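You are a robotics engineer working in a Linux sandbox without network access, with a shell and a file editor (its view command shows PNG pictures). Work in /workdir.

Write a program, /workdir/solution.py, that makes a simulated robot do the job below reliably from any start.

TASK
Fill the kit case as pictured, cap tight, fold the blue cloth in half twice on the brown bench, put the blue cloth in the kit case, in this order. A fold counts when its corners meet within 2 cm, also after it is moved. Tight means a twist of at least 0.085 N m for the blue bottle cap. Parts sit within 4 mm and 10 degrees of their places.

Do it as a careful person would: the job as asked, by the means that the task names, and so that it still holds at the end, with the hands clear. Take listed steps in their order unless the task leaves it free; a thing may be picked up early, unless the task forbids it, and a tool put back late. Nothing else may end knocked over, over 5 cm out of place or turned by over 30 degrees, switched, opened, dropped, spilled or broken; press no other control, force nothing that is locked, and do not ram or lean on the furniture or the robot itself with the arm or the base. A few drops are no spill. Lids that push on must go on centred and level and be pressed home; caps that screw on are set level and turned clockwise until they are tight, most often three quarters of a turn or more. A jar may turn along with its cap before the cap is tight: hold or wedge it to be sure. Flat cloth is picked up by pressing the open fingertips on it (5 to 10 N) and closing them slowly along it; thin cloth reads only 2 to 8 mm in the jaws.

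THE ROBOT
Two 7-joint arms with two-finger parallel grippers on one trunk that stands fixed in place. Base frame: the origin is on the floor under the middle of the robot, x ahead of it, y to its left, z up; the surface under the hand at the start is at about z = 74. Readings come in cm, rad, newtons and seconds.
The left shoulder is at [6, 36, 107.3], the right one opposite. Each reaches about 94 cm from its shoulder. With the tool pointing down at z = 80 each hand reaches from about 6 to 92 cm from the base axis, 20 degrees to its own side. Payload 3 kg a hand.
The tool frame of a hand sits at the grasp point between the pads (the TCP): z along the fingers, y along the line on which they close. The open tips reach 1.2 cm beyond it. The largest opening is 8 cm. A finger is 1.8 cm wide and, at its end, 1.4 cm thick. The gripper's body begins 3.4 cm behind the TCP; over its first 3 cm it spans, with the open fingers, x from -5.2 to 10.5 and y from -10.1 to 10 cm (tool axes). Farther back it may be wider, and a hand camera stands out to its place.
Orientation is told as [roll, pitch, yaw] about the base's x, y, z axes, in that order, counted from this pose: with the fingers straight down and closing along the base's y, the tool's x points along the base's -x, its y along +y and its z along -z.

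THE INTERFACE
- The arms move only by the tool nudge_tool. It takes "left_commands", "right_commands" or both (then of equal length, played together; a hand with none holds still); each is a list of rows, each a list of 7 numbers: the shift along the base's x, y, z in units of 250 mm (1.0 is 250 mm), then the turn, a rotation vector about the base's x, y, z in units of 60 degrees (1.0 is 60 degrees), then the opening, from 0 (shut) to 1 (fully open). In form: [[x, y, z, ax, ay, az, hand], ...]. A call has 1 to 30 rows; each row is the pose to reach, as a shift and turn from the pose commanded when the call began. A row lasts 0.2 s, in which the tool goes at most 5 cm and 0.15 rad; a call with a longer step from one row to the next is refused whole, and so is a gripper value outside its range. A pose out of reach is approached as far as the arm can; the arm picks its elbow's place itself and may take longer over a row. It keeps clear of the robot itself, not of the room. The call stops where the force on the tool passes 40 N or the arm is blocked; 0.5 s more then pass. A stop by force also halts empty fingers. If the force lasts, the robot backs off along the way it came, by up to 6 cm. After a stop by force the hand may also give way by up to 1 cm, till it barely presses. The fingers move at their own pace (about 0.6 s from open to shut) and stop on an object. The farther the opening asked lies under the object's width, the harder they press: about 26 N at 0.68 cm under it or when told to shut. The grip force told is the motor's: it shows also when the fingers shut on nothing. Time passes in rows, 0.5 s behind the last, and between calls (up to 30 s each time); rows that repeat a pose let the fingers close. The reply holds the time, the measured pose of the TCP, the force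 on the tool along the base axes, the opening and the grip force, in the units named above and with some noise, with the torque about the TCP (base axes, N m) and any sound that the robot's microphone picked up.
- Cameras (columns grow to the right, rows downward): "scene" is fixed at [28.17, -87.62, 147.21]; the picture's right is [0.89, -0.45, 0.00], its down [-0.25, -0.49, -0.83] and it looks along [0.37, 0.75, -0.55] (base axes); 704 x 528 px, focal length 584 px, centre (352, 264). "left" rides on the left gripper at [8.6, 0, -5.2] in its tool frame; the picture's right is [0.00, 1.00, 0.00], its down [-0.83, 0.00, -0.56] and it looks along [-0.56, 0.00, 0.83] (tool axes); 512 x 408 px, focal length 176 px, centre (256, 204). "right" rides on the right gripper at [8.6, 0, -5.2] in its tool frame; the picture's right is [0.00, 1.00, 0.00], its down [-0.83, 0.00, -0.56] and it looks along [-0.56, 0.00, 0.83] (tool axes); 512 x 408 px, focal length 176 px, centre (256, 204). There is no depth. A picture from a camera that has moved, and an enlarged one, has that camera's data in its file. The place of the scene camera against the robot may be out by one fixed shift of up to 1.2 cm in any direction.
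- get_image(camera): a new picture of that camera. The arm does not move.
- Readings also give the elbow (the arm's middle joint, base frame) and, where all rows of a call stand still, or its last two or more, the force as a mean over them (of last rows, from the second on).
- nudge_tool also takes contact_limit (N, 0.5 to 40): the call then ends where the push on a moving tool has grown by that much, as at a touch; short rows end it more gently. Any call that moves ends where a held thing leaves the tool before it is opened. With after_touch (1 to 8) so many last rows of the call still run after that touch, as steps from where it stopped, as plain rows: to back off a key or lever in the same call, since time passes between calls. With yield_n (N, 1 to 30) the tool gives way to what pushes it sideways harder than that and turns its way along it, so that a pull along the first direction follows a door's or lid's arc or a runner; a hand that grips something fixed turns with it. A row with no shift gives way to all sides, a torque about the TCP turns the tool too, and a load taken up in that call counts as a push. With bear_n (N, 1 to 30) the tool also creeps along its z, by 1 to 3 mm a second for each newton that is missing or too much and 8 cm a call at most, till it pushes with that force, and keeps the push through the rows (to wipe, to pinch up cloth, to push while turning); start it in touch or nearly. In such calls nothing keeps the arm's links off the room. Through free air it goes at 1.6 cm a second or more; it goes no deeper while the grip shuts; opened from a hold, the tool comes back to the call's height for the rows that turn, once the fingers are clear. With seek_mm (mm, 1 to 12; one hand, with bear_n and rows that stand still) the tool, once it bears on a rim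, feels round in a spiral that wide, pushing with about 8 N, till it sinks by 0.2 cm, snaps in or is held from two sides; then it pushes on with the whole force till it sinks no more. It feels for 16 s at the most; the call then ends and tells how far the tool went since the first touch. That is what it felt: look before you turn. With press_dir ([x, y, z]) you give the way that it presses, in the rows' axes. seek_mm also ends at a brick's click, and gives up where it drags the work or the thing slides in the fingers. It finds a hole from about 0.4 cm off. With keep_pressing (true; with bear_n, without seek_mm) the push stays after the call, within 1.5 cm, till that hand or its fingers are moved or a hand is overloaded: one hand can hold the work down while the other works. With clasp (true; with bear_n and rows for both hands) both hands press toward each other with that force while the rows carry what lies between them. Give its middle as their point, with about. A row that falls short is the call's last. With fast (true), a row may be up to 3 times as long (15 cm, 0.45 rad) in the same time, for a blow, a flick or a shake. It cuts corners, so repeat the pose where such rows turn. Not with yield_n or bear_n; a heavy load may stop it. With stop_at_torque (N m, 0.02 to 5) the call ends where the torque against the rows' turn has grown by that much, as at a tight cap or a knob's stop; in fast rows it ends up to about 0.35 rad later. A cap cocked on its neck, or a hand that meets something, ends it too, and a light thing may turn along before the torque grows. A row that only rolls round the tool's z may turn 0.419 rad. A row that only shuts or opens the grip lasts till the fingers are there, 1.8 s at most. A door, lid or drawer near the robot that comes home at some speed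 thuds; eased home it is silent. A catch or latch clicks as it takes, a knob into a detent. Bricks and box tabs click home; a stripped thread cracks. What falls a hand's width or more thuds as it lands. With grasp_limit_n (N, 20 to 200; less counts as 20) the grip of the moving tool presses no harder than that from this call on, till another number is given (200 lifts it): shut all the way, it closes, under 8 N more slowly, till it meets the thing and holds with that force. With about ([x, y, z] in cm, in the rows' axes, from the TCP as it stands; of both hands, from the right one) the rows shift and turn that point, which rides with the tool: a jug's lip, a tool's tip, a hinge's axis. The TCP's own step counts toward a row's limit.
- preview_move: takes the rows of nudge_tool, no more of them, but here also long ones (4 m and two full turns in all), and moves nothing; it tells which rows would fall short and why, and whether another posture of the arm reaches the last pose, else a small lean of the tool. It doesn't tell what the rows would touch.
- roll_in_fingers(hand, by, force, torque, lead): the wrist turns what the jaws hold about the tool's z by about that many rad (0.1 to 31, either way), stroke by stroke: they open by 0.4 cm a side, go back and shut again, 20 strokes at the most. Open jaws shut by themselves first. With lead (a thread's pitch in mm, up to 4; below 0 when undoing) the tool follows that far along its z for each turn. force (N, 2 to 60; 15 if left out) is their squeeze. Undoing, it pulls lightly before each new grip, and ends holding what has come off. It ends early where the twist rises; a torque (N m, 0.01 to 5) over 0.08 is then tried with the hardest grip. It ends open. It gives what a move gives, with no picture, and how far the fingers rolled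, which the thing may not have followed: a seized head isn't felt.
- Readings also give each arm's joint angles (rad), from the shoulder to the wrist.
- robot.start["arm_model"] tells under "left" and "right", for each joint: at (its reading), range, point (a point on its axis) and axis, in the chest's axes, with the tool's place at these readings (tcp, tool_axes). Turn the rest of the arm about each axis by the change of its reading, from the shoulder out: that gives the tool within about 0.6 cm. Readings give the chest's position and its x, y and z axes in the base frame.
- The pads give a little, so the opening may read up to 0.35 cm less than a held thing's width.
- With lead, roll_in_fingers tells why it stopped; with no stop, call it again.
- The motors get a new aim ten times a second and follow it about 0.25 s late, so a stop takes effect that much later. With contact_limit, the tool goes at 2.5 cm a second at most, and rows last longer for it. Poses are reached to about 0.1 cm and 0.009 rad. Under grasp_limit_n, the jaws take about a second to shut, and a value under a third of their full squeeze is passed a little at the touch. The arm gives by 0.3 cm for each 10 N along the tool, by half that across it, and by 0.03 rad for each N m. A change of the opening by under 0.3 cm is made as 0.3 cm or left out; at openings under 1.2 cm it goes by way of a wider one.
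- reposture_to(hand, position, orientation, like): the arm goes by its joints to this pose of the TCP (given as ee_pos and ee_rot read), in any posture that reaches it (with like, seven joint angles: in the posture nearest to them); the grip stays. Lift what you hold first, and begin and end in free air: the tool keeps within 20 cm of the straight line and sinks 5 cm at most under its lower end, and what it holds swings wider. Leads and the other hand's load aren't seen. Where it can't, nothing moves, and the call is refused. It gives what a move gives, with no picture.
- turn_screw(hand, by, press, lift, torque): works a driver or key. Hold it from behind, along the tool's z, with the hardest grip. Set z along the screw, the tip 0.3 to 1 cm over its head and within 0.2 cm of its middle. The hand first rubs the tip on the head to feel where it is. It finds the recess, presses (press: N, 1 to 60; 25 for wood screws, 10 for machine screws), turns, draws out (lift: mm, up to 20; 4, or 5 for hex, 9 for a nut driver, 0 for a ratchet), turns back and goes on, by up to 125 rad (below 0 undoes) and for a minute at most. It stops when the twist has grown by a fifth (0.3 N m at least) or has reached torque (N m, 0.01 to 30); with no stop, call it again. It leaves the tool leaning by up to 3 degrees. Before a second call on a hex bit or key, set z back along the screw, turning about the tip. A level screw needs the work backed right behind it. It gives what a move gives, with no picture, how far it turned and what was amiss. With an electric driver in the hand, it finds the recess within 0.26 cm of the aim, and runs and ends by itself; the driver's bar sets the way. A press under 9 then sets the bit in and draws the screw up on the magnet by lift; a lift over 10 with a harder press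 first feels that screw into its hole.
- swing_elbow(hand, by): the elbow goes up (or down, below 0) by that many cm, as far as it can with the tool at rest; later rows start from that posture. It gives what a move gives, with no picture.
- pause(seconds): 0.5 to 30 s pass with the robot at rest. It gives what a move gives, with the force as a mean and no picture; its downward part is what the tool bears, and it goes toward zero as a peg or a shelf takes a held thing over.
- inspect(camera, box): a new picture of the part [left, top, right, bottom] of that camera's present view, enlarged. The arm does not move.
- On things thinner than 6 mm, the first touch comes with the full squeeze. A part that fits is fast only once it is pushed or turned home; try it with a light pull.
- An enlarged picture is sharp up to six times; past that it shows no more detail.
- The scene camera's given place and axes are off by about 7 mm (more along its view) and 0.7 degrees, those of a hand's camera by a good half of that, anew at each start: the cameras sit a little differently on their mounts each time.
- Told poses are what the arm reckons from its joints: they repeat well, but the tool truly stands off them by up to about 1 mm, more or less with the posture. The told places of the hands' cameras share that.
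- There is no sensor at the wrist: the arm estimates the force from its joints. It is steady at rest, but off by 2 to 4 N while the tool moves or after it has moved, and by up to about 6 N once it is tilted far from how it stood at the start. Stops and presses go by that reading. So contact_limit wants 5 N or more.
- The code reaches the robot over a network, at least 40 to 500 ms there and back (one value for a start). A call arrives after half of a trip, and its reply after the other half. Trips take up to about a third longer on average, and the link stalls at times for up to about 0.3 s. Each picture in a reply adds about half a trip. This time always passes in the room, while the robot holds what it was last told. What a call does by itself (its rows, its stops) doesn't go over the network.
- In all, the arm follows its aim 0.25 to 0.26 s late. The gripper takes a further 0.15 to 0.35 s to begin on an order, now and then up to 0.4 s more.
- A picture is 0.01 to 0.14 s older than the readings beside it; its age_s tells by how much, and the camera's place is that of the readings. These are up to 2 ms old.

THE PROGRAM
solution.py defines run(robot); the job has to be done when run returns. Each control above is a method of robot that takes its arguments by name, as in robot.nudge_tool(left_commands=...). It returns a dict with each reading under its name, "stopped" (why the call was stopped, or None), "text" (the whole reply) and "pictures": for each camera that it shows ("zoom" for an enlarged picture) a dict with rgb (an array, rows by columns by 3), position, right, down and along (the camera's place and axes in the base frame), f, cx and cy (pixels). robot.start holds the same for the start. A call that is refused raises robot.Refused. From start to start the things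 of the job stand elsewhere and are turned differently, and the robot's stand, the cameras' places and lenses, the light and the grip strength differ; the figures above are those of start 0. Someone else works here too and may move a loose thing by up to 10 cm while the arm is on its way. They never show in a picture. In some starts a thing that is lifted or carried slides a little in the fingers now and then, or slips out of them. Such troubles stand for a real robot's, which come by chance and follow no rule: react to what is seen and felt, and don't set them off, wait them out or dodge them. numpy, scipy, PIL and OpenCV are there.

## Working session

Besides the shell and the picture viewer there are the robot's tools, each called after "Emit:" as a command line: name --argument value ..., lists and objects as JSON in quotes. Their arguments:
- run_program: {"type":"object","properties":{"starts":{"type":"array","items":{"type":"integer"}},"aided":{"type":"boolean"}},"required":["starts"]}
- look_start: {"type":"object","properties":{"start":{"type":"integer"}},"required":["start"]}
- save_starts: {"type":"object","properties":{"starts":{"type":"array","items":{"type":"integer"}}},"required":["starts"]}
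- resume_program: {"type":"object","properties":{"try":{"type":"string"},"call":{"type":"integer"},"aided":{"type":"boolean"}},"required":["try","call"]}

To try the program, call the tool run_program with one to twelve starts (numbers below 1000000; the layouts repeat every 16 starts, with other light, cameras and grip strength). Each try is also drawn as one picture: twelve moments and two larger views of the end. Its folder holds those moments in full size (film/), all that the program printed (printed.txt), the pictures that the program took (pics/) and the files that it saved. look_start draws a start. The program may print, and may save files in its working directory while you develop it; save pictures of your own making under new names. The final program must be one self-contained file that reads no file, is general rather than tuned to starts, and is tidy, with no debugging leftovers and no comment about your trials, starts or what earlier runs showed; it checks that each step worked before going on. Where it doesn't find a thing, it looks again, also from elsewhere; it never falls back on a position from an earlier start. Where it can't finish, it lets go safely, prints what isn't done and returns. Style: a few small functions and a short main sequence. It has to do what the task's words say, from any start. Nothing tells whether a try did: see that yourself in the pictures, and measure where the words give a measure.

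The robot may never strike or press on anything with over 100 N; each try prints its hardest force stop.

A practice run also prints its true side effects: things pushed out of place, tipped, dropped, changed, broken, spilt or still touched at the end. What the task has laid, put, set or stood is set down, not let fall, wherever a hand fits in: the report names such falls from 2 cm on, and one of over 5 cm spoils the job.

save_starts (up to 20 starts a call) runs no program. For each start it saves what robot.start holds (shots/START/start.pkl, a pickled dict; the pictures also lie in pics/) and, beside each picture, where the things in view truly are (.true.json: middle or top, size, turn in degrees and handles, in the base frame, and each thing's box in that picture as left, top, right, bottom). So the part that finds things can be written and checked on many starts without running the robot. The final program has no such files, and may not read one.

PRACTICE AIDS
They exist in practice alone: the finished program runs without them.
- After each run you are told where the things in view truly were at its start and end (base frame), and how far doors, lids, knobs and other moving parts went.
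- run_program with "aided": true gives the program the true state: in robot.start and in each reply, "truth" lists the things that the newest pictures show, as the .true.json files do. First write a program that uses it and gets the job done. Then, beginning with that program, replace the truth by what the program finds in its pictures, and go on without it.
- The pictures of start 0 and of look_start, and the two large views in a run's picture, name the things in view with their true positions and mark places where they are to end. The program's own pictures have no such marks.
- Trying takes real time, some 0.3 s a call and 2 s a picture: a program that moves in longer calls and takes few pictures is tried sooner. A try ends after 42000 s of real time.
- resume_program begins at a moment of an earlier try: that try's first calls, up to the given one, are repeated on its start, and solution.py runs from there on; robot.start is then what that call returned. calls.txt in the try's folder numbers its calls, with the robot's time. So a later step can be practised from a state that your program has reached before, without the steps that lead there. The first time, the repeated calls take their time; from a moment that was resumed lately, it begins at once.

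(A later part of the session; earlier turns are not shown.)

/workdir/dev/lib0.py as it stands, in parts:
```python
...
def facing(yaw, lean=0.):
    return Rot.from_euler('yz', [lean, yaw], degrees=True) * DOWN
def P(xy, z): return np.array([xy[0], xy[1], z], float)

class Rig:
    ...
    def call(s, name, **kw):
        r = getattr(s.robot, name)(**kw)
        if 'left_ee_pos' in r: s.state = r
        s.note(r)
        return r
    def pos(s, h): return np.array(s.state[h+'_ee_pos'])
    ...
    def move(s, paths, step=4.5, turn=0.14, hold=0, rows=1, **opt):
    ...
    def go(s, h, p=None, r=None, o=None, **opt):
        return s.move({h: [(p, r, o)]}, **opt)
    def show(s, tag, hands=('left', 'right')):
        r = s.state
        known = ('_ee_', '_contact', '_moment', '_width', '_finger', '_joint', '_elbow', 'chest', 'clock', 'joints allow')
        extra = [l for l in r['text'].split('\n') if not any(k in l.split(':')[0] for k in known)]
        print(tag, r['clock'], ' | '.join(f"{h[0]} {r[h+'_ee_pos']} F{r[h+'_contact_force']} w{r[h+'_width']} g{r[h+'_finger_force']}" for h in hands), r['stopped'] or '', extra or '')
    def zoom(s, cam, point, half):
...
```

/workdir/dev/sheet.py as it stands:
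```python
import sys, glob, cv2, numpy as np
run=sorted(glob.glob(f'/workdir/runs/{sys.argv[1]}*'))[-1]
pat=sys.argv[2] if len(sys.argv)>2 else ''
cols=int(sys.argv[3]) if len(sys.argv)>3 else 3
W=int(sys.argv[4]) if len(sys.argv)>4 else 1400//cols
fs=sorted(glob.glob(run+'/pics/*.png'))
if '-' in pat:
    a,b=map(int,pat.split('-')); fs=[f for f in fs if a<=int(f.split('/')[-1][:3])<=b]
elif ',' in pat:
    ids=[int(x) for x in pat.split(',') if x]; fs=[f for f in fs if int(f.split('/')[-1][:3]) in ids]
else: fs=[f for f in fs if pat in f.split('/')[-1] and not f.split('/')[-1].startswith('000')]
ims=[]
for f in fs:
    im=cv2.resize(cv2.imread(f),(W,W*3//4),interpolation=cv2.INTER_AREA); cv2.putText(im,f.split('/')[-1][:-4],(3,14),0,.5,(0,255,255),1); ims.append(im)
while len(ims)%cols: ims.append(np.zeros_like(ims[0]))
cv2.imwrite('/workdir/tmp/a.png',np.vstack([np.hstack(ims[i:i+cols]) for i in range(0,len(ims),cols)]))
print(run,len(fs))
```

```bash
cd /workdir/dev && python3 - <<'E'
s=open('lib0.py').read()
s=s.replace("'chest', 'clock', 'joints allow')","'chest', 'clock', 'joints allow', 'stopped', 'stops so', '_mean')")
s=s.replace("r['stopped'] or '', extra","(r['stopped'] or '')[:90], extra")
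open('lib0.py','w').write(s)
E
cat > e1.py <<'E'

def pinch(g, h, xy, yaw, o, mid):
    R = facing(yaw)
    g.move({h: [(P(xy, 86), R, o), (P(xy, 76.2), R, o)]})
    g.go(h, P(xy, 74.5), step=.2, contact_limit=5); g.show('touch', [h])
    g.go(h, rows=3, bear_n=7); g.show('bear', [h])
    g.go(h, o=0, rows=16, hold=2, bear_n=7); g.show('shut', [h])
    g.call('inspect', camera=h, box=[128,150,384,354])
    g.go(h, P(xy, 80), step=1); g.show('lift', [h])
    g.call('inspect', camera=h, box=[128,150,384,354])
    g.zoom('scene', P(xy,77), 10)
    g.go(h, P(xy, 75.6), step=1)
    g.go(h, o=o, rows=8)
    g.go(h, P(xy, 95), step=2)
    g.zoom('scene', mid, 25)
    print(g.truth['blue cloth'])

def run(robot):
    g = Rig(robot); t0 = time.time()
    def geo():
        c = np.array(g.truth['blue cloth']['own_corners'])[:, :2]
        nl, nr, fr, fl = c
        return c, (fl-nl)/np.linalg.norm(fl-nl), (nl-nr)/np.linalg.norm(nl-nr)
    c, u, v = geo(); mid = P(c.mean(0), 76)
    g.go('right', P((35, -35), 105))
    pinch(g, 'left', c[0]+1.5*u-5*v, 0, 7, mid)
    c, u, v = geo()
    pinch(g, 'left', c[3]-3.2*u-3.2*v, -45, 6, mid)
    c, u, v = geo()
    pinch(g, 'left', c[1]+3.2*u+2*v, -90, 5, mid)
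    c, u, v = geo()
    pinch(g, 'left', (c[2]+c[3])/2-2*u, -90, 5, mid)
    print(time.time()-t0)
E
cat lib0.py e1.py > ../solution.py
```

```text
(no output)
```

Emit:
run_program --starts '[0]' --aided true

```text
start 0: the program ran to its end; ended at 98 s after 49 calls; force stops 2, the hardest at 59 N; side effects: none; picture: runs/004_start0/film.png
truly, at the start (base frame, cm): silver dip bottle middle [71.6, 45.4, 77.6], turned 162.0 degrees; red polish pot middle [42.6, 40.7, 76.1], turned 57.0 degrees; round brush middle [70.7, 36.8, 79.2], turned 89.0 degrees; blue bottle cap middle [42.3, 31.1, 74.8], turned 29.0 degrees; white pot lid middle [52.6, 33.1, 74.5], turned 79.0 degrees; blue cloth middle [51.8, 6.5, 74.0], its own corners [[35.5, 21.6, 74.1], [36.8, -8.7, 74.1], [67.1, -8.0, 74.1], [65.9, 22.2, 74.1]], 100% lying open; brown bench top [64.0, 8.0, 74.0], turned -90.0 degrees; kit case top [46.0, -22.0, 74.4], turned -90.0 degrees; brush block middle [70.7, 36.8, 75.2], turned -91.0 degrees; kit case middle [49.0, -22.0, 75.5], turned -90.0 degrees
truly, at the end (base frame, cm): silver dip bottle middle [71.6, 45.4, 77.6], turned 162.0 degrees; red polish pot middle [42.6, 40.7, 76.1], turned 57.0 degrees; round brush middle [70.7, 36.8, 79.2], turned 89.0 degrees; blue bottle cap middle [42.3, 31.1, 74.8], turned 29.0 degrees; white pot lid middle [52.6, 33.1, 74.5], turned 79.0 degrees; blue cloth middle [54.5, 7.9, 74.2], its own corners [[39.6, 23.7, 74.1], [39.8, -6.4, 74.1], [69.7, -4.4, 74.1], [66.6, 19.8, 74.4]], 91% lying open; brown bench top [64.0, 8.0, 74.0], turned -90.0 degrees; kit case top [46.0, -22.0, 74.4], turned -90.0 degrees; care kit leaflet middle [84.4, -3.9, 87.3], turned -85.0 degrees; brush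 block middle [70.7, 36.8, 75.2], turned -91.0 degrees; kit case middle [49.0, -22.0, 75.5], turned -90.0 degrees
0.1 stopped in row 3 (left hand): the force on the tool passed its limit at 59 N (the readings 
shut 10.1 l [37.17, 16.66, 75.36] F[-0.8, -0.1, 0.8] w5.52 g0.1 stopped in row 3 (left hand): the force on the tool passed its limit at 52 N (the readings 
lift 12.1 l [37.27, 16.64, 80.0] F[0.5, -0.2, -0.9] w0.0 g18.6  
{'name': 'blue cloth', 'centre': [51.7, 6.7, 74.0], 'corners': [[35.6, 21.9, 74.1], [36.4, -8.2, 74.1], [66.8, -8.0, 74.1], [65.9, 22.3, 74.1]], 'top_z': 74.1, 'own_corners': [[35.6, 21.9, 74.1], [36.4, -8.2, 74.1], [66.8, -8.0, 74.1], [65.9, 22.3, 74.1]], 'lies_open': 1.0}
touch 24.8 l [62.79, 19.05, 75.37] F[-0.3, -0.3, -0.4] w6.0 g0.0 stopped in row 7 (left hand): the force on the tool changed by as much as was asked; the c 
bear 26.1 l [62.88, 19.07, 75.31] F[-1.9, -0.3, 6.9] w6.0 g0.0  
shut 38.2 l [62.93, 19.05, 75.35] F[-0.9, 0.7, 7.4] w0.24 g13.0  
lift 40.2 l [62.65, 19.11, 79.55] F[-0.2, -0.1, -0.2] w0.24 g12.6  
{'name': 'blue cloth', 'centre': [53.8, 8.9, 74.1], 'corners': [[38.0, 24.3, 74.1], [38.7, -6.0, 74.1], [69.1, -5.5, 74.1], [67.1, 18.2, 75.0]], 'top_z': 75.9, 'own_corners': [[38.0, 24.3, 74.1], [38.7, -6.0, 74.1], [69.1, -5.5, 74.1], [64.4, 20.4, 74.1]], 'lies_open': 1.0}
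touch 52.8 l [41.88, -4.5, 75.38] F[-0.3, 0.3, -0.5] w4.78 g0.0 stopped in row 6 (left hand): the force on the tool changed by as much as was asked; the c 
bear 54.1 l [41.88, -4.51, 75.35] F[0.0, 0.6, 6.9] w4.97 g0.0  
shut 61.2 l [41.82, -4.57, 75.35] F[-2.1, -0.5, 7.3] w0.22 g25.0  
lift 63.2 l [41.81, -4.34, 79.73] F[-0.1, 0.6, -1.1] w0.22 g24.3  
{'name': 'blue cloth', 'centre': [52.5, 8.1, 74.1], 'corners': [[38.0, -5.8, 74.1], [66.8, -7.3, 74.1], [64.4, 20.4, 74.1], [37.2, 23.9, 74.1]], 'top_z': 76.0, 'own_corners': [[37.2, 23.9, 74.1], [38.0, -5.8, 74.1], [66.8, -7.3, 74.1], [64.4, 20.4, 74.1]], 'lies_open': 0.99}
touch 76.5 l [63.62, 6.76, 75.37] F[-0.6, -0.9, 0.7] w5.02 g0.1 stopped in row 8 (left hand): the force on the tool changed by as much as was asked; the c 
bear 77.8 l [63.67, 6.74, 75.35] F[-1.6, 0.7, 7.3] w4.99 g0.1  
shut 82.5 l [63.63, 6.71, 75.36] F[-0.3, -1.1, 5.3] w0.19 g18.8  
lift 84.6 l [63.61, 6.86, 79.67] F[-0.3, 0.2, -0.7] w0.19 g18.2  
{'name': 'blue cloth', 'centre': [54.5, 7.9, 74.2], 'corners': [[39.6, 23.7, 74.1], [39.8, -6.4, 74.1], [69.7, -4.4, 74.1], [66.6, 19.8, 74.4]], 'top_z': 76.9, 'own_corners': [[39.6, 23.7, 74.1], [39.8, -6.4, 74.1], [69.7, -4.4, 74.1], [66.6, 19.8, 74.4]], 'lies_open': 0.91}
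196.63418817520142
```

```bash
cd /workdir && python3 dev/sheet.py 004 "" 4; cut -c1-250 runs/004*/printed.txt
```

```text
/workdir/runs/004_start0 16
touch 6.8 l [37.23, 16.68, 75.36] F[0.3, 0.7, 1.9] w7.01 g0.0 stopped in row 7 (left hand): the force on the tool changed by as much as was asked; the c 
bear 8.4 l [37.22, 16.66, 75.36] F[-0.9, 0.3, 2.6] w7.01 g0.1 stopped in row 3 (left hand): the force on the tool passed its limit at 59 N (the readings 
shut 10.1 l [37.17, 16.66, 75.36] F[-0.8, -0.1, 0.8] w5.52 g0.1 stopped in row 3 (left hand): the force on the tool passed its limit at 52 N (the readings 
lift 12.1 l [37.27, 16.64, 80.0] F[0.5, -0.2, -0.9] w0.0 g18.6  
{'name': 'blue cloth', 'centre': [51.7, 6.7, 74.0], 'corners': [[35.6, 21.9, 74.1], [36.4, -8.2, 74.1], [66.8, -8.0, 74.1], [65.9, 22.3, 74.1]], 'top_z': 74.1, 'own_corners': [[35.6, 21.9, 74.1], [36.4, -8.2, 74.1], [66.8, -8.0, 74.1], [65.9, 22.3, 7
touch 24.8 l [62.79, 19.05, 75.37] F[-0.3, -0.3, -0.4] w6.0 g0.0 stopped in row 7 (left hand): the force on the tool changed by as much as was asked; the c 
bear 26.1 l [62.88, 19.07, 75.31] F[-1.9, -0.3, 6.9] w6.0 g0.0  
shut 38.2 l [62.93, 19.05, 75.35] F[-0.9, 0.7, 7.4] w0.24 g13.0  
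lift 40.2 l [62.65, 19.11, 79.55] F[-0.2, -0.1, -0.2] w0.24 g12.6  
{'name': 'blue cloth', 'centre': [53.8, 8.9, 74.1], 'corners': [[38.0, 24.3, 74.1], [38.7, -6.0, 74.1], [69.1, -5.5, 74.1], [67.1, 18.2, 75.0]], 'top_z': 75.9, 'own_corners': [[38.0, 24.3, 74.1], [38.7, -6.0, 74.1], [69.1, -5.5, 74.1], [64.4, 20.4, 7
touch 52.8 l [41.88, -4.5, 75.38] F[-0.3, 0.3, -0.5] w4.78 g0.0 stopped in row 6 (left hand): the force on the tool changed by as much as was asked; the c 
bear 54.1 l [41.88, -4.51, 75.35] F[0.0, 0.6, 6.9] w4.97 g0.0  
shut 61.2 l [41.82, -4.57, 75.35] F[-2.1, -0.5, 7.3] w0.22 g25.0  
lift 63.2 l [41.81, -4.34, 79.73] F[-0.1, 0.6, -1.1] w0.22 g24.3  
{'name': 'blue cloth', 'centre': [52.5, 8.1, 74.1], 'corners': [[38.0, -5.8, 74.1], [66.8, -7.3, 74.1], [64.4, 20.4, 74.1], [37.2, 23.9, 74.1]], 'top_z': 76.0, 'own_corners': [[37.2, 23.9, 74.1], [38.0, -5.8, 74.1], [66.8, -7.3, 74.1], [64.4, 20.4, 7
touch 76.5 l [63.62, 6.76, 75.37] F[-0.6, -0.9, 0.7] w5.02 g0.1 stopped in row 8 (left hand): the force on the tool changed by as much as was asked; the c 
bear 77.8 l [63.67, 6.74, 75.35] F[-1.6, 0.7, 7.3] w4.99 g0.1  
shut 82.5 l [63.63, 6.71, 75.36] F[-0.3, -1.1, 5.3] w0.19 g18.8  
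lift 84.6 l [63.61, 6.86, 79.67] F[-0.3, 0.2, -0.7] w0.19 g18.2  
{'name': 'blue cloth', 'centre': [54.5, 7.9, 74.2], 'corners': [[39.6, 23.7, 74.1], [39.8, -6.4, 74.1], [69.7, -4.4, 74.1], [66.6, 19.8, 74.4]], 'top_z': 76.9, 'own_corners': [[39.6, 23.7, 74.1], [39.8, -6.4, 74.1], [69.7, -4.4, 74.1], [66.6, 19.8, 7
196.63418817520142
```

View /workdir/tmp/a.png

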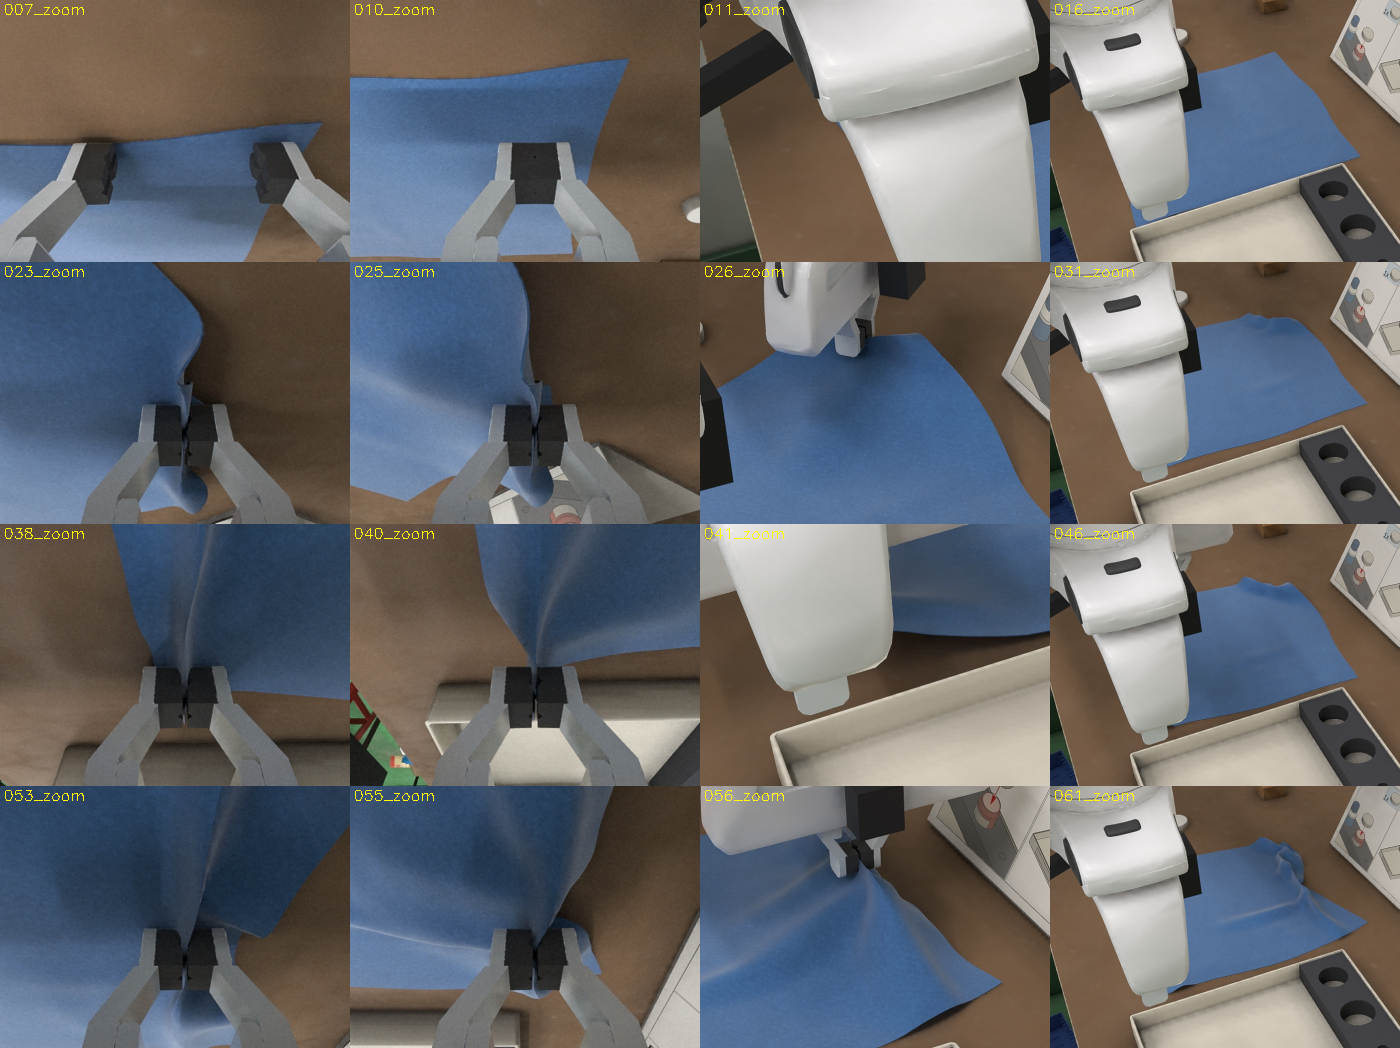

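```bash
cd /workdir/dev && cat > e1.py <<'E'

def run(robot):
    g = Rig(robot); t0 = time.time()
    c = np.array(g.truth['blue cloth']['own_corners'])[:, :2]
    nl, nr, fr, fl = c
    u = (fl-nl)/np.linalg.norm(fl-nl); v = (nl-nr)/np.linalg.norm(nl-nr)
    mid = P(c.mean(0), 76)
    R = facing(np.degrees(np.arctan2(u[1], u[0])))
    O = 5.; e = 1.2
    inw = {'left': -v, 'right': v}
    a = {'left': fl-e*u-3.3*v, 'right': fr-e*u+3.3*v}
    b = {'left': nl+e*u-3.3*v, 'right': nr+e*u+3.3*v}
    g.move({h: [(P(a[h], 90), R, O), (P(a[h], 76.2), R, O)] for h in a}); g.show('above')
    g.move({h: [(P(a[h], 75.2), R, O)] for h in a}, step=.15, hold=3); g.show('press')
    a1 = {h: a[h]+inw[h]*O/2 for h in a}; b1 = {h: b[h]+inw[h]*O/2 for h in a}
    g.move({h: [(g.pos(h)+P(inw[h]*O/2, 0), None, 0)] for h in a}, rows=16, hold=3); g.show('shut')
    for h in a: g.call('get_image', camera=h)
    print(g.truth['blue cloth']['own_corners'])
    def arc(h, t):
        return (P(a1[h]+(b1[h]-a1[h])*(1-np.cos(t))/2, 75.9+11*np.sin(t)), R, 0)
    g.move({h: [arc(h, t) for t in np.linspace(0, np.pi/4, 4)] for h in a}, step=2); g.show('lift')
    g.zoom('scene', mid, 25); g.call('get_image', camera='left')
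    g.move({h: [arc(h, t) for t in np.linspace(np.pi/4, np.pi*.6, 5)[1:]] for h in a}, step=2); g.show('top')
    g.zoom('scene', mid, 25)
    g.move({h: [arc(h, t) for t in np.linspace(np.pi*.6, np.pi, 7)[1:]] for h in a}, step=2); g.show('down')
    g.zoom('scene', mid, 25); g.call('get_image', camera='left')
    print(g.truth['blue cloth']['own_corners'])
    g.move({h: [(P(b[h], 76.), None, O)] for h in a}, rows=8); g.show('open')
    g.call('get_image', camera='left')
    g.move({h: [(P(b[h], 95), None, O)] for h in a}, step=2); g.show('up')
    g.zoom('scene', mid, 25); g.call('get_image', camera='left'); g.call('get_image', camera='right')
    print(g.truth['blue cloth'])
    print(time.time()-t0)
E
cat lib0.py e1.py > ../solution.py
```

```text
(no output)
```

Emit:
run_program --starts '[0,4]' --aided true

```text
start 0: the program ran to its end; ended at 27 s after 19 calls; force stops 1, the hardest at 45 N; side effects: none; picture: runs/005_start0/film.png
truly, at the start (base frame, cm): silver dip bottle middle [71.6, 45.4, 77.6], turned 162.0 degrees; red polish pot middle [42.6, 40.7, 76.1], turned 57.0 degrees; round brush middle [70.7, 36.8, 79.2], turned 89.0 degrees; blue bottle cap middle [42.3, 31.1, 74.8], turned 29.0 degrees; white pot lid middle [52.6, 33.1, 74.5], turned 79.0 degrees; blue cloth middle [51.8, 6.5, 74.0], its own corners [[35.5, 21.6, 74.1], [36.8, -8.7, 74.1], [67.1, -8.0, 74.1], [65.9, 22.2, 74.1]], 100% lying open; brown bench top [64.0, 8.0, 74.0], turned -90.0 degrees; kit case top [46.0, -22.0, 74.4], turned -90.0 degrees; brush block middle [70.7, 36.8, 75.2], turned -91.0 degrees; kit case middle [49.0, -22.0, 75.5], turned -90.0 degrees
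truly, at the end (base frame, cm): silver dip bottle middle [71.6, 45.4, 77.6], turned 162.0 degrees; red polish pot middle [42.6, 40.7, 76.1], turned 57.0 degrees; round brush middle [70.7, 36.8, 79.2], turned 89.0 degrees; blue bottle cap middle [42.3, 31.1, 74.8], turned 29.0 degrees; white pot lid middle [52.6, 33.1, 74.5], turned 79.0 degrees; blue cloth middle [39.7, 6.4, 74.4], its own corners [[35.8, 21.5, 74.1], [37.6, -8.7, 74.1], [39.1, -6.9, 74.3], [38.1, 19.4, 74.3]], 46% lying open; brown bench top [64.0, 8.0, 74.0], turned -90.0 degrees; kit case top [46.0, -22.0, 74.4], turned -90.0 degrees; kit case middle [49.0, -22.0, 75.5], turned -90.0 degrees; brush block middle [70.7, 36.8, 75.2], turned -91.0 degrees
above 3.0 l [64.84, 18.86, 76.16] F[-1.3, -0.3, -1.0] w4.99 g0.1 | r [65.75, -4.72, 76.22] F[-0.8, 0.0, -0.6] w4.99 g0.0  
press 5.7 l [64.83, 18.86, 75.34] F[-0.6, -0.8, 2.5] w4.99 g0.1 | r [65.79, -4.74, 75.41] F[-0.7, -0.5, 3.6] w4.99 g0.0  
shut 10.2 l [65.02, 17.1, 75.34] F[-2.1, 15.0, 5.5] w0.22 g26.0 | r [65.93, -2.96, 75.42] F[0.5, -15.5, 5.5] w0.22 g26.1  
[[36.2, 21.6, 74.1], [37.6, -8.7, 74.1], [67.2, -4.1, 74.0], [66.1, 18.4, 74.0]]
lift 13.1 l [60.94, 16.91, 83.39] F[-1.9, 28.1, -0.8] w0.19 g25.6 | r [61.79, -2.99, 83.36] F[2.2, -27.9, 0.0] w0.19 g26.2  
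top 15.3 l [58.72, 16.83, 85.14] F[0.1, 0.5, 1.2] w0.19 g26.2 | r [59.55, -3.01, 85.07] F[-0.1, 0.9, 0.7] w0.19 g26.3 stopped in row 3 (right hand): the force on the tool passed its limit at 45 N (the reading 
down 19.9 l [36.87, 16.38, 75.69] F[-1.5, 17.1, 1.4] w0.19 g25.8 | r [37.88, -3.56, 75.69] F[3.0, -17.0, 1.6] w0.19 g26.0  
[[35.8, 21.5, 74.1], [37.6, -8.7, 74.1], [39.3, -4.8, 74.2], [38.0, 17.9, 74.2]]
open 22.8 l [36.9, 17.82, 76.02] F[0.5, -1.2, -0.3] w5.02 g0.2 | r [37.81, -4.75, 76.06] F[0.3, 0.4, 0.1] w5.02 g0.2  
up 25.8 l [36.82, 18.31, 94.93] F[0.4, -0.6, -0.3] w5.02 g0.1 | r [37.82, -5.35, 95.04] F[0.7, 0.7, 0.1] w5.02 g0.1  
{'name': 'blue cloth', 'centre': [39.7, 6.4, 74.4], 'corners': [[33.1, 20.2, 74.6], [33.9, -7.9, 74.4], [46.6, -8.2, 74.3], [46.2, 21.1, 74.6]], 'top_z': 76.5, 'own_corners': [[35.8, 21.5, 74.1], [37.6, -8.7, 74.1], [39.1, -6.9, 74.3], [38.1, 19.4, 74.3]], 'lies_open': 0.46}
63.62467384338379

start 4: the program ran to its end; ended at 24 s after 19 calls; force stops 1, the hardest at 44 N; side effects: none; picture: runs/005_start4/film.png
truly, at the start (base frame, cm): silver dip bottle middle [42.5, 38.1, 77.6], turned -62.0 degrees; red polish pot middle [51.6, 26.2, 76.1], turned -141.0 degrees; round brush middle [58.8, 34.0, 79.2], turned 97.0 degrees; blue bottle cap middle [57.8, 27.0, 74.8], turned -94.0 degrees; white pot lid middle [41.2, 30.8, 74.5], turned 141.0 degrees; blue cloth middle [49.1, 2.2, 74.0], its own corners [[33.4, 17.9, 74.1], [33.5, -12.3, 74.1], [63.8, -12.9, 74.1], [63.8, 17.4, 74.1]], 100% lying open; brown bench top [64.0, 3.0, 74.0], turned -90.0 degrees; kit case top [46.0, -27.0, 74.4], turned -90.0 degrees; brush block middle [58.8, 34.0, 75.2], turned -83.0 degrees; kit case middle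 [49.0, -27.0, 75.5], turned -90.0 degrees; care kit leaflet middle [85.4, 14.3, 87.3], turned -95.0 degrees
truly, at the end (base frame, cm): silver dip bottle middle [42.5, 38.1, 77.6], turned -62.0 degrees; red polish pot middle [51.6, 26.2, 76.1], turned -141.0 degrees; round brush middle [58.8, 34.0, 79.2], turned 97.0 degrees; blue bottle cap middle [57.8, 27.0, 74.8], turned -94.0 degrees; white pot lid middle [41.2, 30.8, 74.5], turned 141.0 degrees; blue cloth middle [36.9, 2.5, 74.4], its own corners [[33.9, 18.0, 74.1], [34.1, -12.3, 74.1], [35.9, -10.8, 74.3], [35.9, 15.1, 74.3]], 47% lying open; brown bench top [64.0, 3.0, 74.0], turned -90.0 degrees; kit case top [46.0, -27.0, 74.4], turned -90.0 degrees; kit case middle [49.0, -27.0, 75.5], turned -90.0 degrees; brush block middle [58.8, 34.0, 75.2], turned -83.0 degrees
above 2.6 l [62.59, 14.07, 76.21] F[0.3, 1.1, 0.2] w5.03 g0.0 | r [62.58, -9.55, 76.23] F[0.6, 1.2, 1.2] w5.0 g0.1  
press 5.2 l [62.67, 14.19, 75.33] F[-0.7, 0.7, 3.2] w5.03 g0.2 | r [62.62, -9.63, 75.41] F[-1.3, 0.4, 3.0] w5.0 g0.0  
shut 9.7 l [62.84, 12.41, 75.35] F[-2.6, 16.8, 5.8] w0.18 g43.9 | r [62.8, -7.8, 75.39] F[1.0, -15.9, 6.0] w0.18 g44.5  
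[[34.3, 18.1, 74.1], [34.2, -12.3, 74.1], [64.0, -9.0, 74.0], [63.9, 13.6, 74.0]]
lift 12.1 l [58.66, 12.33, 83.32] F[-0.6, 31.2, -3.1] w0.18 g44.1 | r [58.66, -7.63, 83.31] F[0.2, -28.9, 0.0] w0.18 g43.8  
top 13.5 l [57.11, 12.32, 84.32] F[-1.6, 4.4, 0.0] w0.18 g44.3 | r [57.04, -7.56, 84.48] F[-0.3, -1.6, -0.7] w0.18 g43.6 stopped in row 3 (left hand): the force on the tool passed its limit at 44 N (the readings 
down 17.9 l [34.65, 12.61, 75.84] F[0.5, 19.8, 0.0] w0.18 g44.3 | r [34.73, -7.17, 75.76] F[0.2, -17.6, 1.0] w0.18 g43.6  
[[33.9, 18.0, 74.1], [34.1, -12.2, 74.1], [36.3, -8.3, 74.2], [35.8, 14.0, 74.2]]
open 20.6 l [34.62, 13.97, 76.06] F[-0.6, 1.2, -0.7] w5.0 g0.1 | r [34.8, -8.41, 76.08] F[0.1, 0.6, -0.3] w5.0 g0.0  
up 23.4 l [34.68, 14.61, 95.02] F[0.1, 1.4, -3.3] w5.0 g0.1 | r [34.69, -9.02, 94.96] F[-0.7, 0.8, -2.3] w5.0 g0.0  
{'name': 'blue cloth', 'centre': [36.9, 2.5, 74.4], 'corners': [[30.9, 16.4, 75.0], [30.7, -11.7, 74.3], [43.2, -12.2, 74.2], [44.0, 17.1, 75.1]], 'top_z': 76.7, 'own_corners': [[33.9, 18.0, 74.1], [34.1, -12.3, 74.1], [35.9, -10.8, 74.3], [35.9, 15.1, 74.3]], 'lies_open': 0.47}
57.64109539985657
```

```bash
cd /workdir && python3 dev/sheet.py 005 "" 4
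```

```text
/workdir/runs/005_start4 11
```

View /workdir/tmp/a.png

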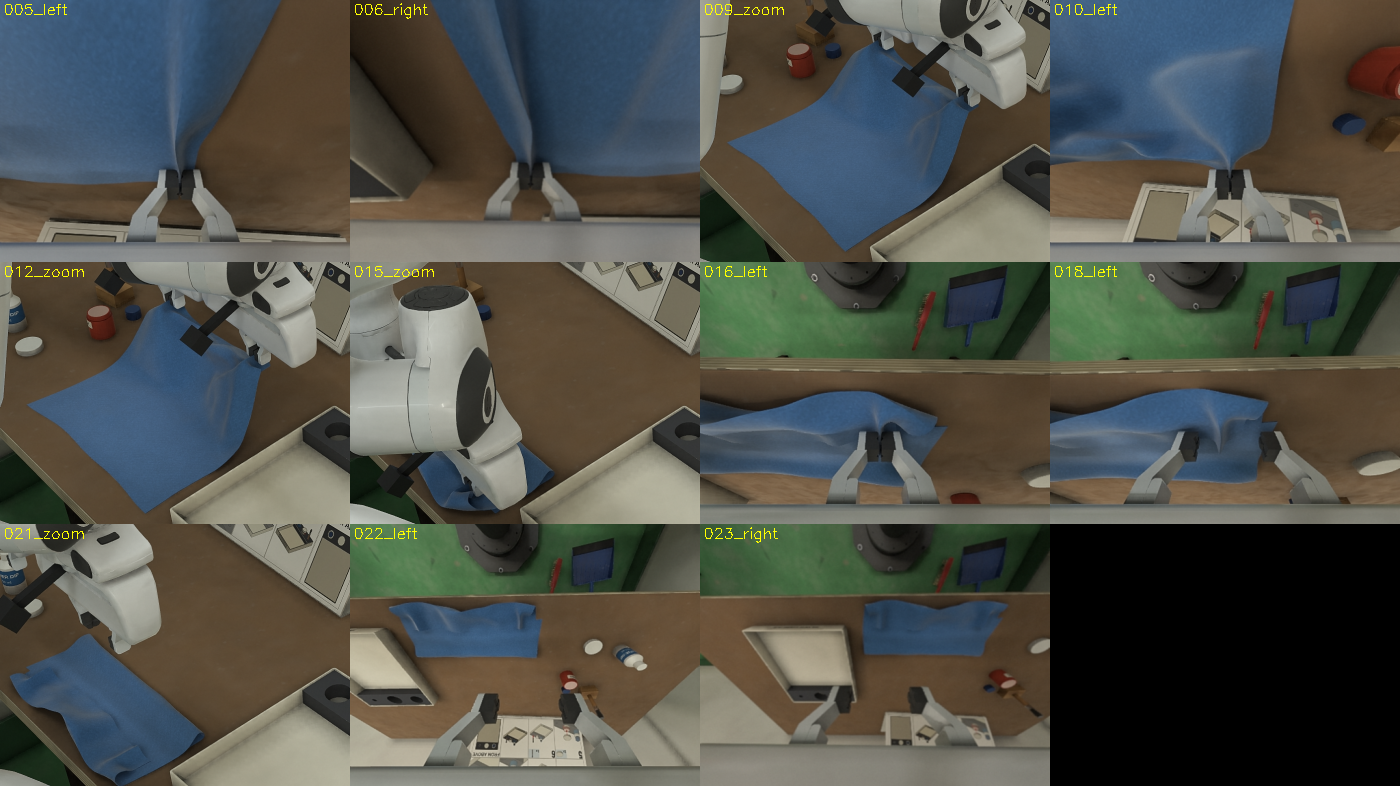

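```bash
cd /workdir/dev && cat > e1.py <<'E'
import os
def run(robot):
    g = Rig(robot); t0 = time.time()
    k = int(os.getcwd().split('start')[-1])//16
    e, O = [(0.7, 3.5), (-0.4, 4.), (0.7, 5.), (-0.4, 2.5), (0.7, 2.2), (-0.4, 6.)][k]
    print('variant', e, O)
    c = np.array(g.truth['blue cloth']['own_corners'])[:, :2]
    nl, nr, fr, fl = c
    u = (fl-nl)/np.linalg.norm(fl-nl); v = (nl-nr)/np.linalg.norm(nl-nr)
    mid = P(c.mean(0), 76)
    y = np.degrees(np.arctan2(u[1], u[0]))
    R = {'left': facing(y-90), 'right': facing(y+90)}
    s = 2.
    a = {'left': fl-(e+O/2)*u-s*v, 'right': fr-(e+O/2)*u+s*v}
    b = {'left': nl+(e+O)*u-s*v, 'right': nr+(e+O)*u+s*v}
    g.move({h: [(P(a[h], 95), R[h], O), (P(a[h], 76.2), R[h], O)] for h in a}); g.show('above')
    g.move({h: [(P(a[h], 75.15), R[h], O)] for h in a}, step=.15, hold=1); g.show('press')
    Z = lambda h: g.call('inspect', camera=h, box=[128,150,384,354])
    Z('right')
    a1 = {h: a[h]-u*O/2 for h in a}
    g.move({h: [(g.pos(h)+P(-u*O/2, 0), None, 0)] for h in a}, rows=12, hold=3); g.show('shut')
    Z('right')
    print(g.truth['blue cloth']['own_corners'])
    def arc(h, t):
        return (P(a1[h]+(b[h]-a1[h])*(1-np.cos(t))/2, 76.2+8*np.sin(t)), R[h], 0)
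    g.move({h: [arc(h, t) for t in np.linspace(0, np.pi*.6, 7)] for h in a}, step=2); g.show('top')
    g.call('get_image', camera='right')
    g.move({h: [arc(h, t) for t in np.linspace(np.pi*.6, np.pi, 7)[1:]] for h in a}, step=2); g.show('down')
    Z('right')
    print(g.truth['blue cloth']['own_corners'])
    g.move({h: [(P(b[h]-2.5*u, 76.5), None, 7)] for h in a}, rows=8); g.show('open')
    Z('right')
    g.move({h: [(P(b[h]-2.5*u, 90), None, 7)] for h in a}, step=2); g.show('up')
    g.call('get_image', camera='right')
    print(g.truth['blue cloth'])
    print(time.time()-t0)
E
cat lib0.py e1.py > ../solution.py
cat > multi.py <<'E'
import sys, glob, cv2, numpy as np
runs=sorted(glob.glob(f'/workdir/runs/{sys.argv[1]}*'),key=lambda r:int(r.split('start')[-1].split('_')[0]))
W=int(sys.argv[2]); sel=eval(sys.argv[3]) if len(sys.argv)>3 else None
rows=[]
for run in runs:
    fs=[f for f in sorted(glob.glob(run+'/pics/*.png')) if not f.split('/')[-1].startswith('000')]
    if sel: fs=[fs[i] for i in sel if -len(fs)<=i<len(fs)]
    ims=[]
    for f in fs:
        im=cv2.resize(cv2.imread(f),(W,W*3//4),interpolation=cv2.INTER_AREA); cv2.putText(im,run.split('start')[-1]+':'+f.split('/')[-1][:-4],(3,14),0,.5,(0,255,255),1); ims.append(im)
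    rows.append(ims)
n=max(map(len,rows))
cv2.imwrite('/workdir/tmp/a.png',np.vstack([np.hstack(r+[np.zeros((W*3//4,W,3),np.uint8)]*(n-len(r))) for r in rows]))
E
```

```text
(no output)
```

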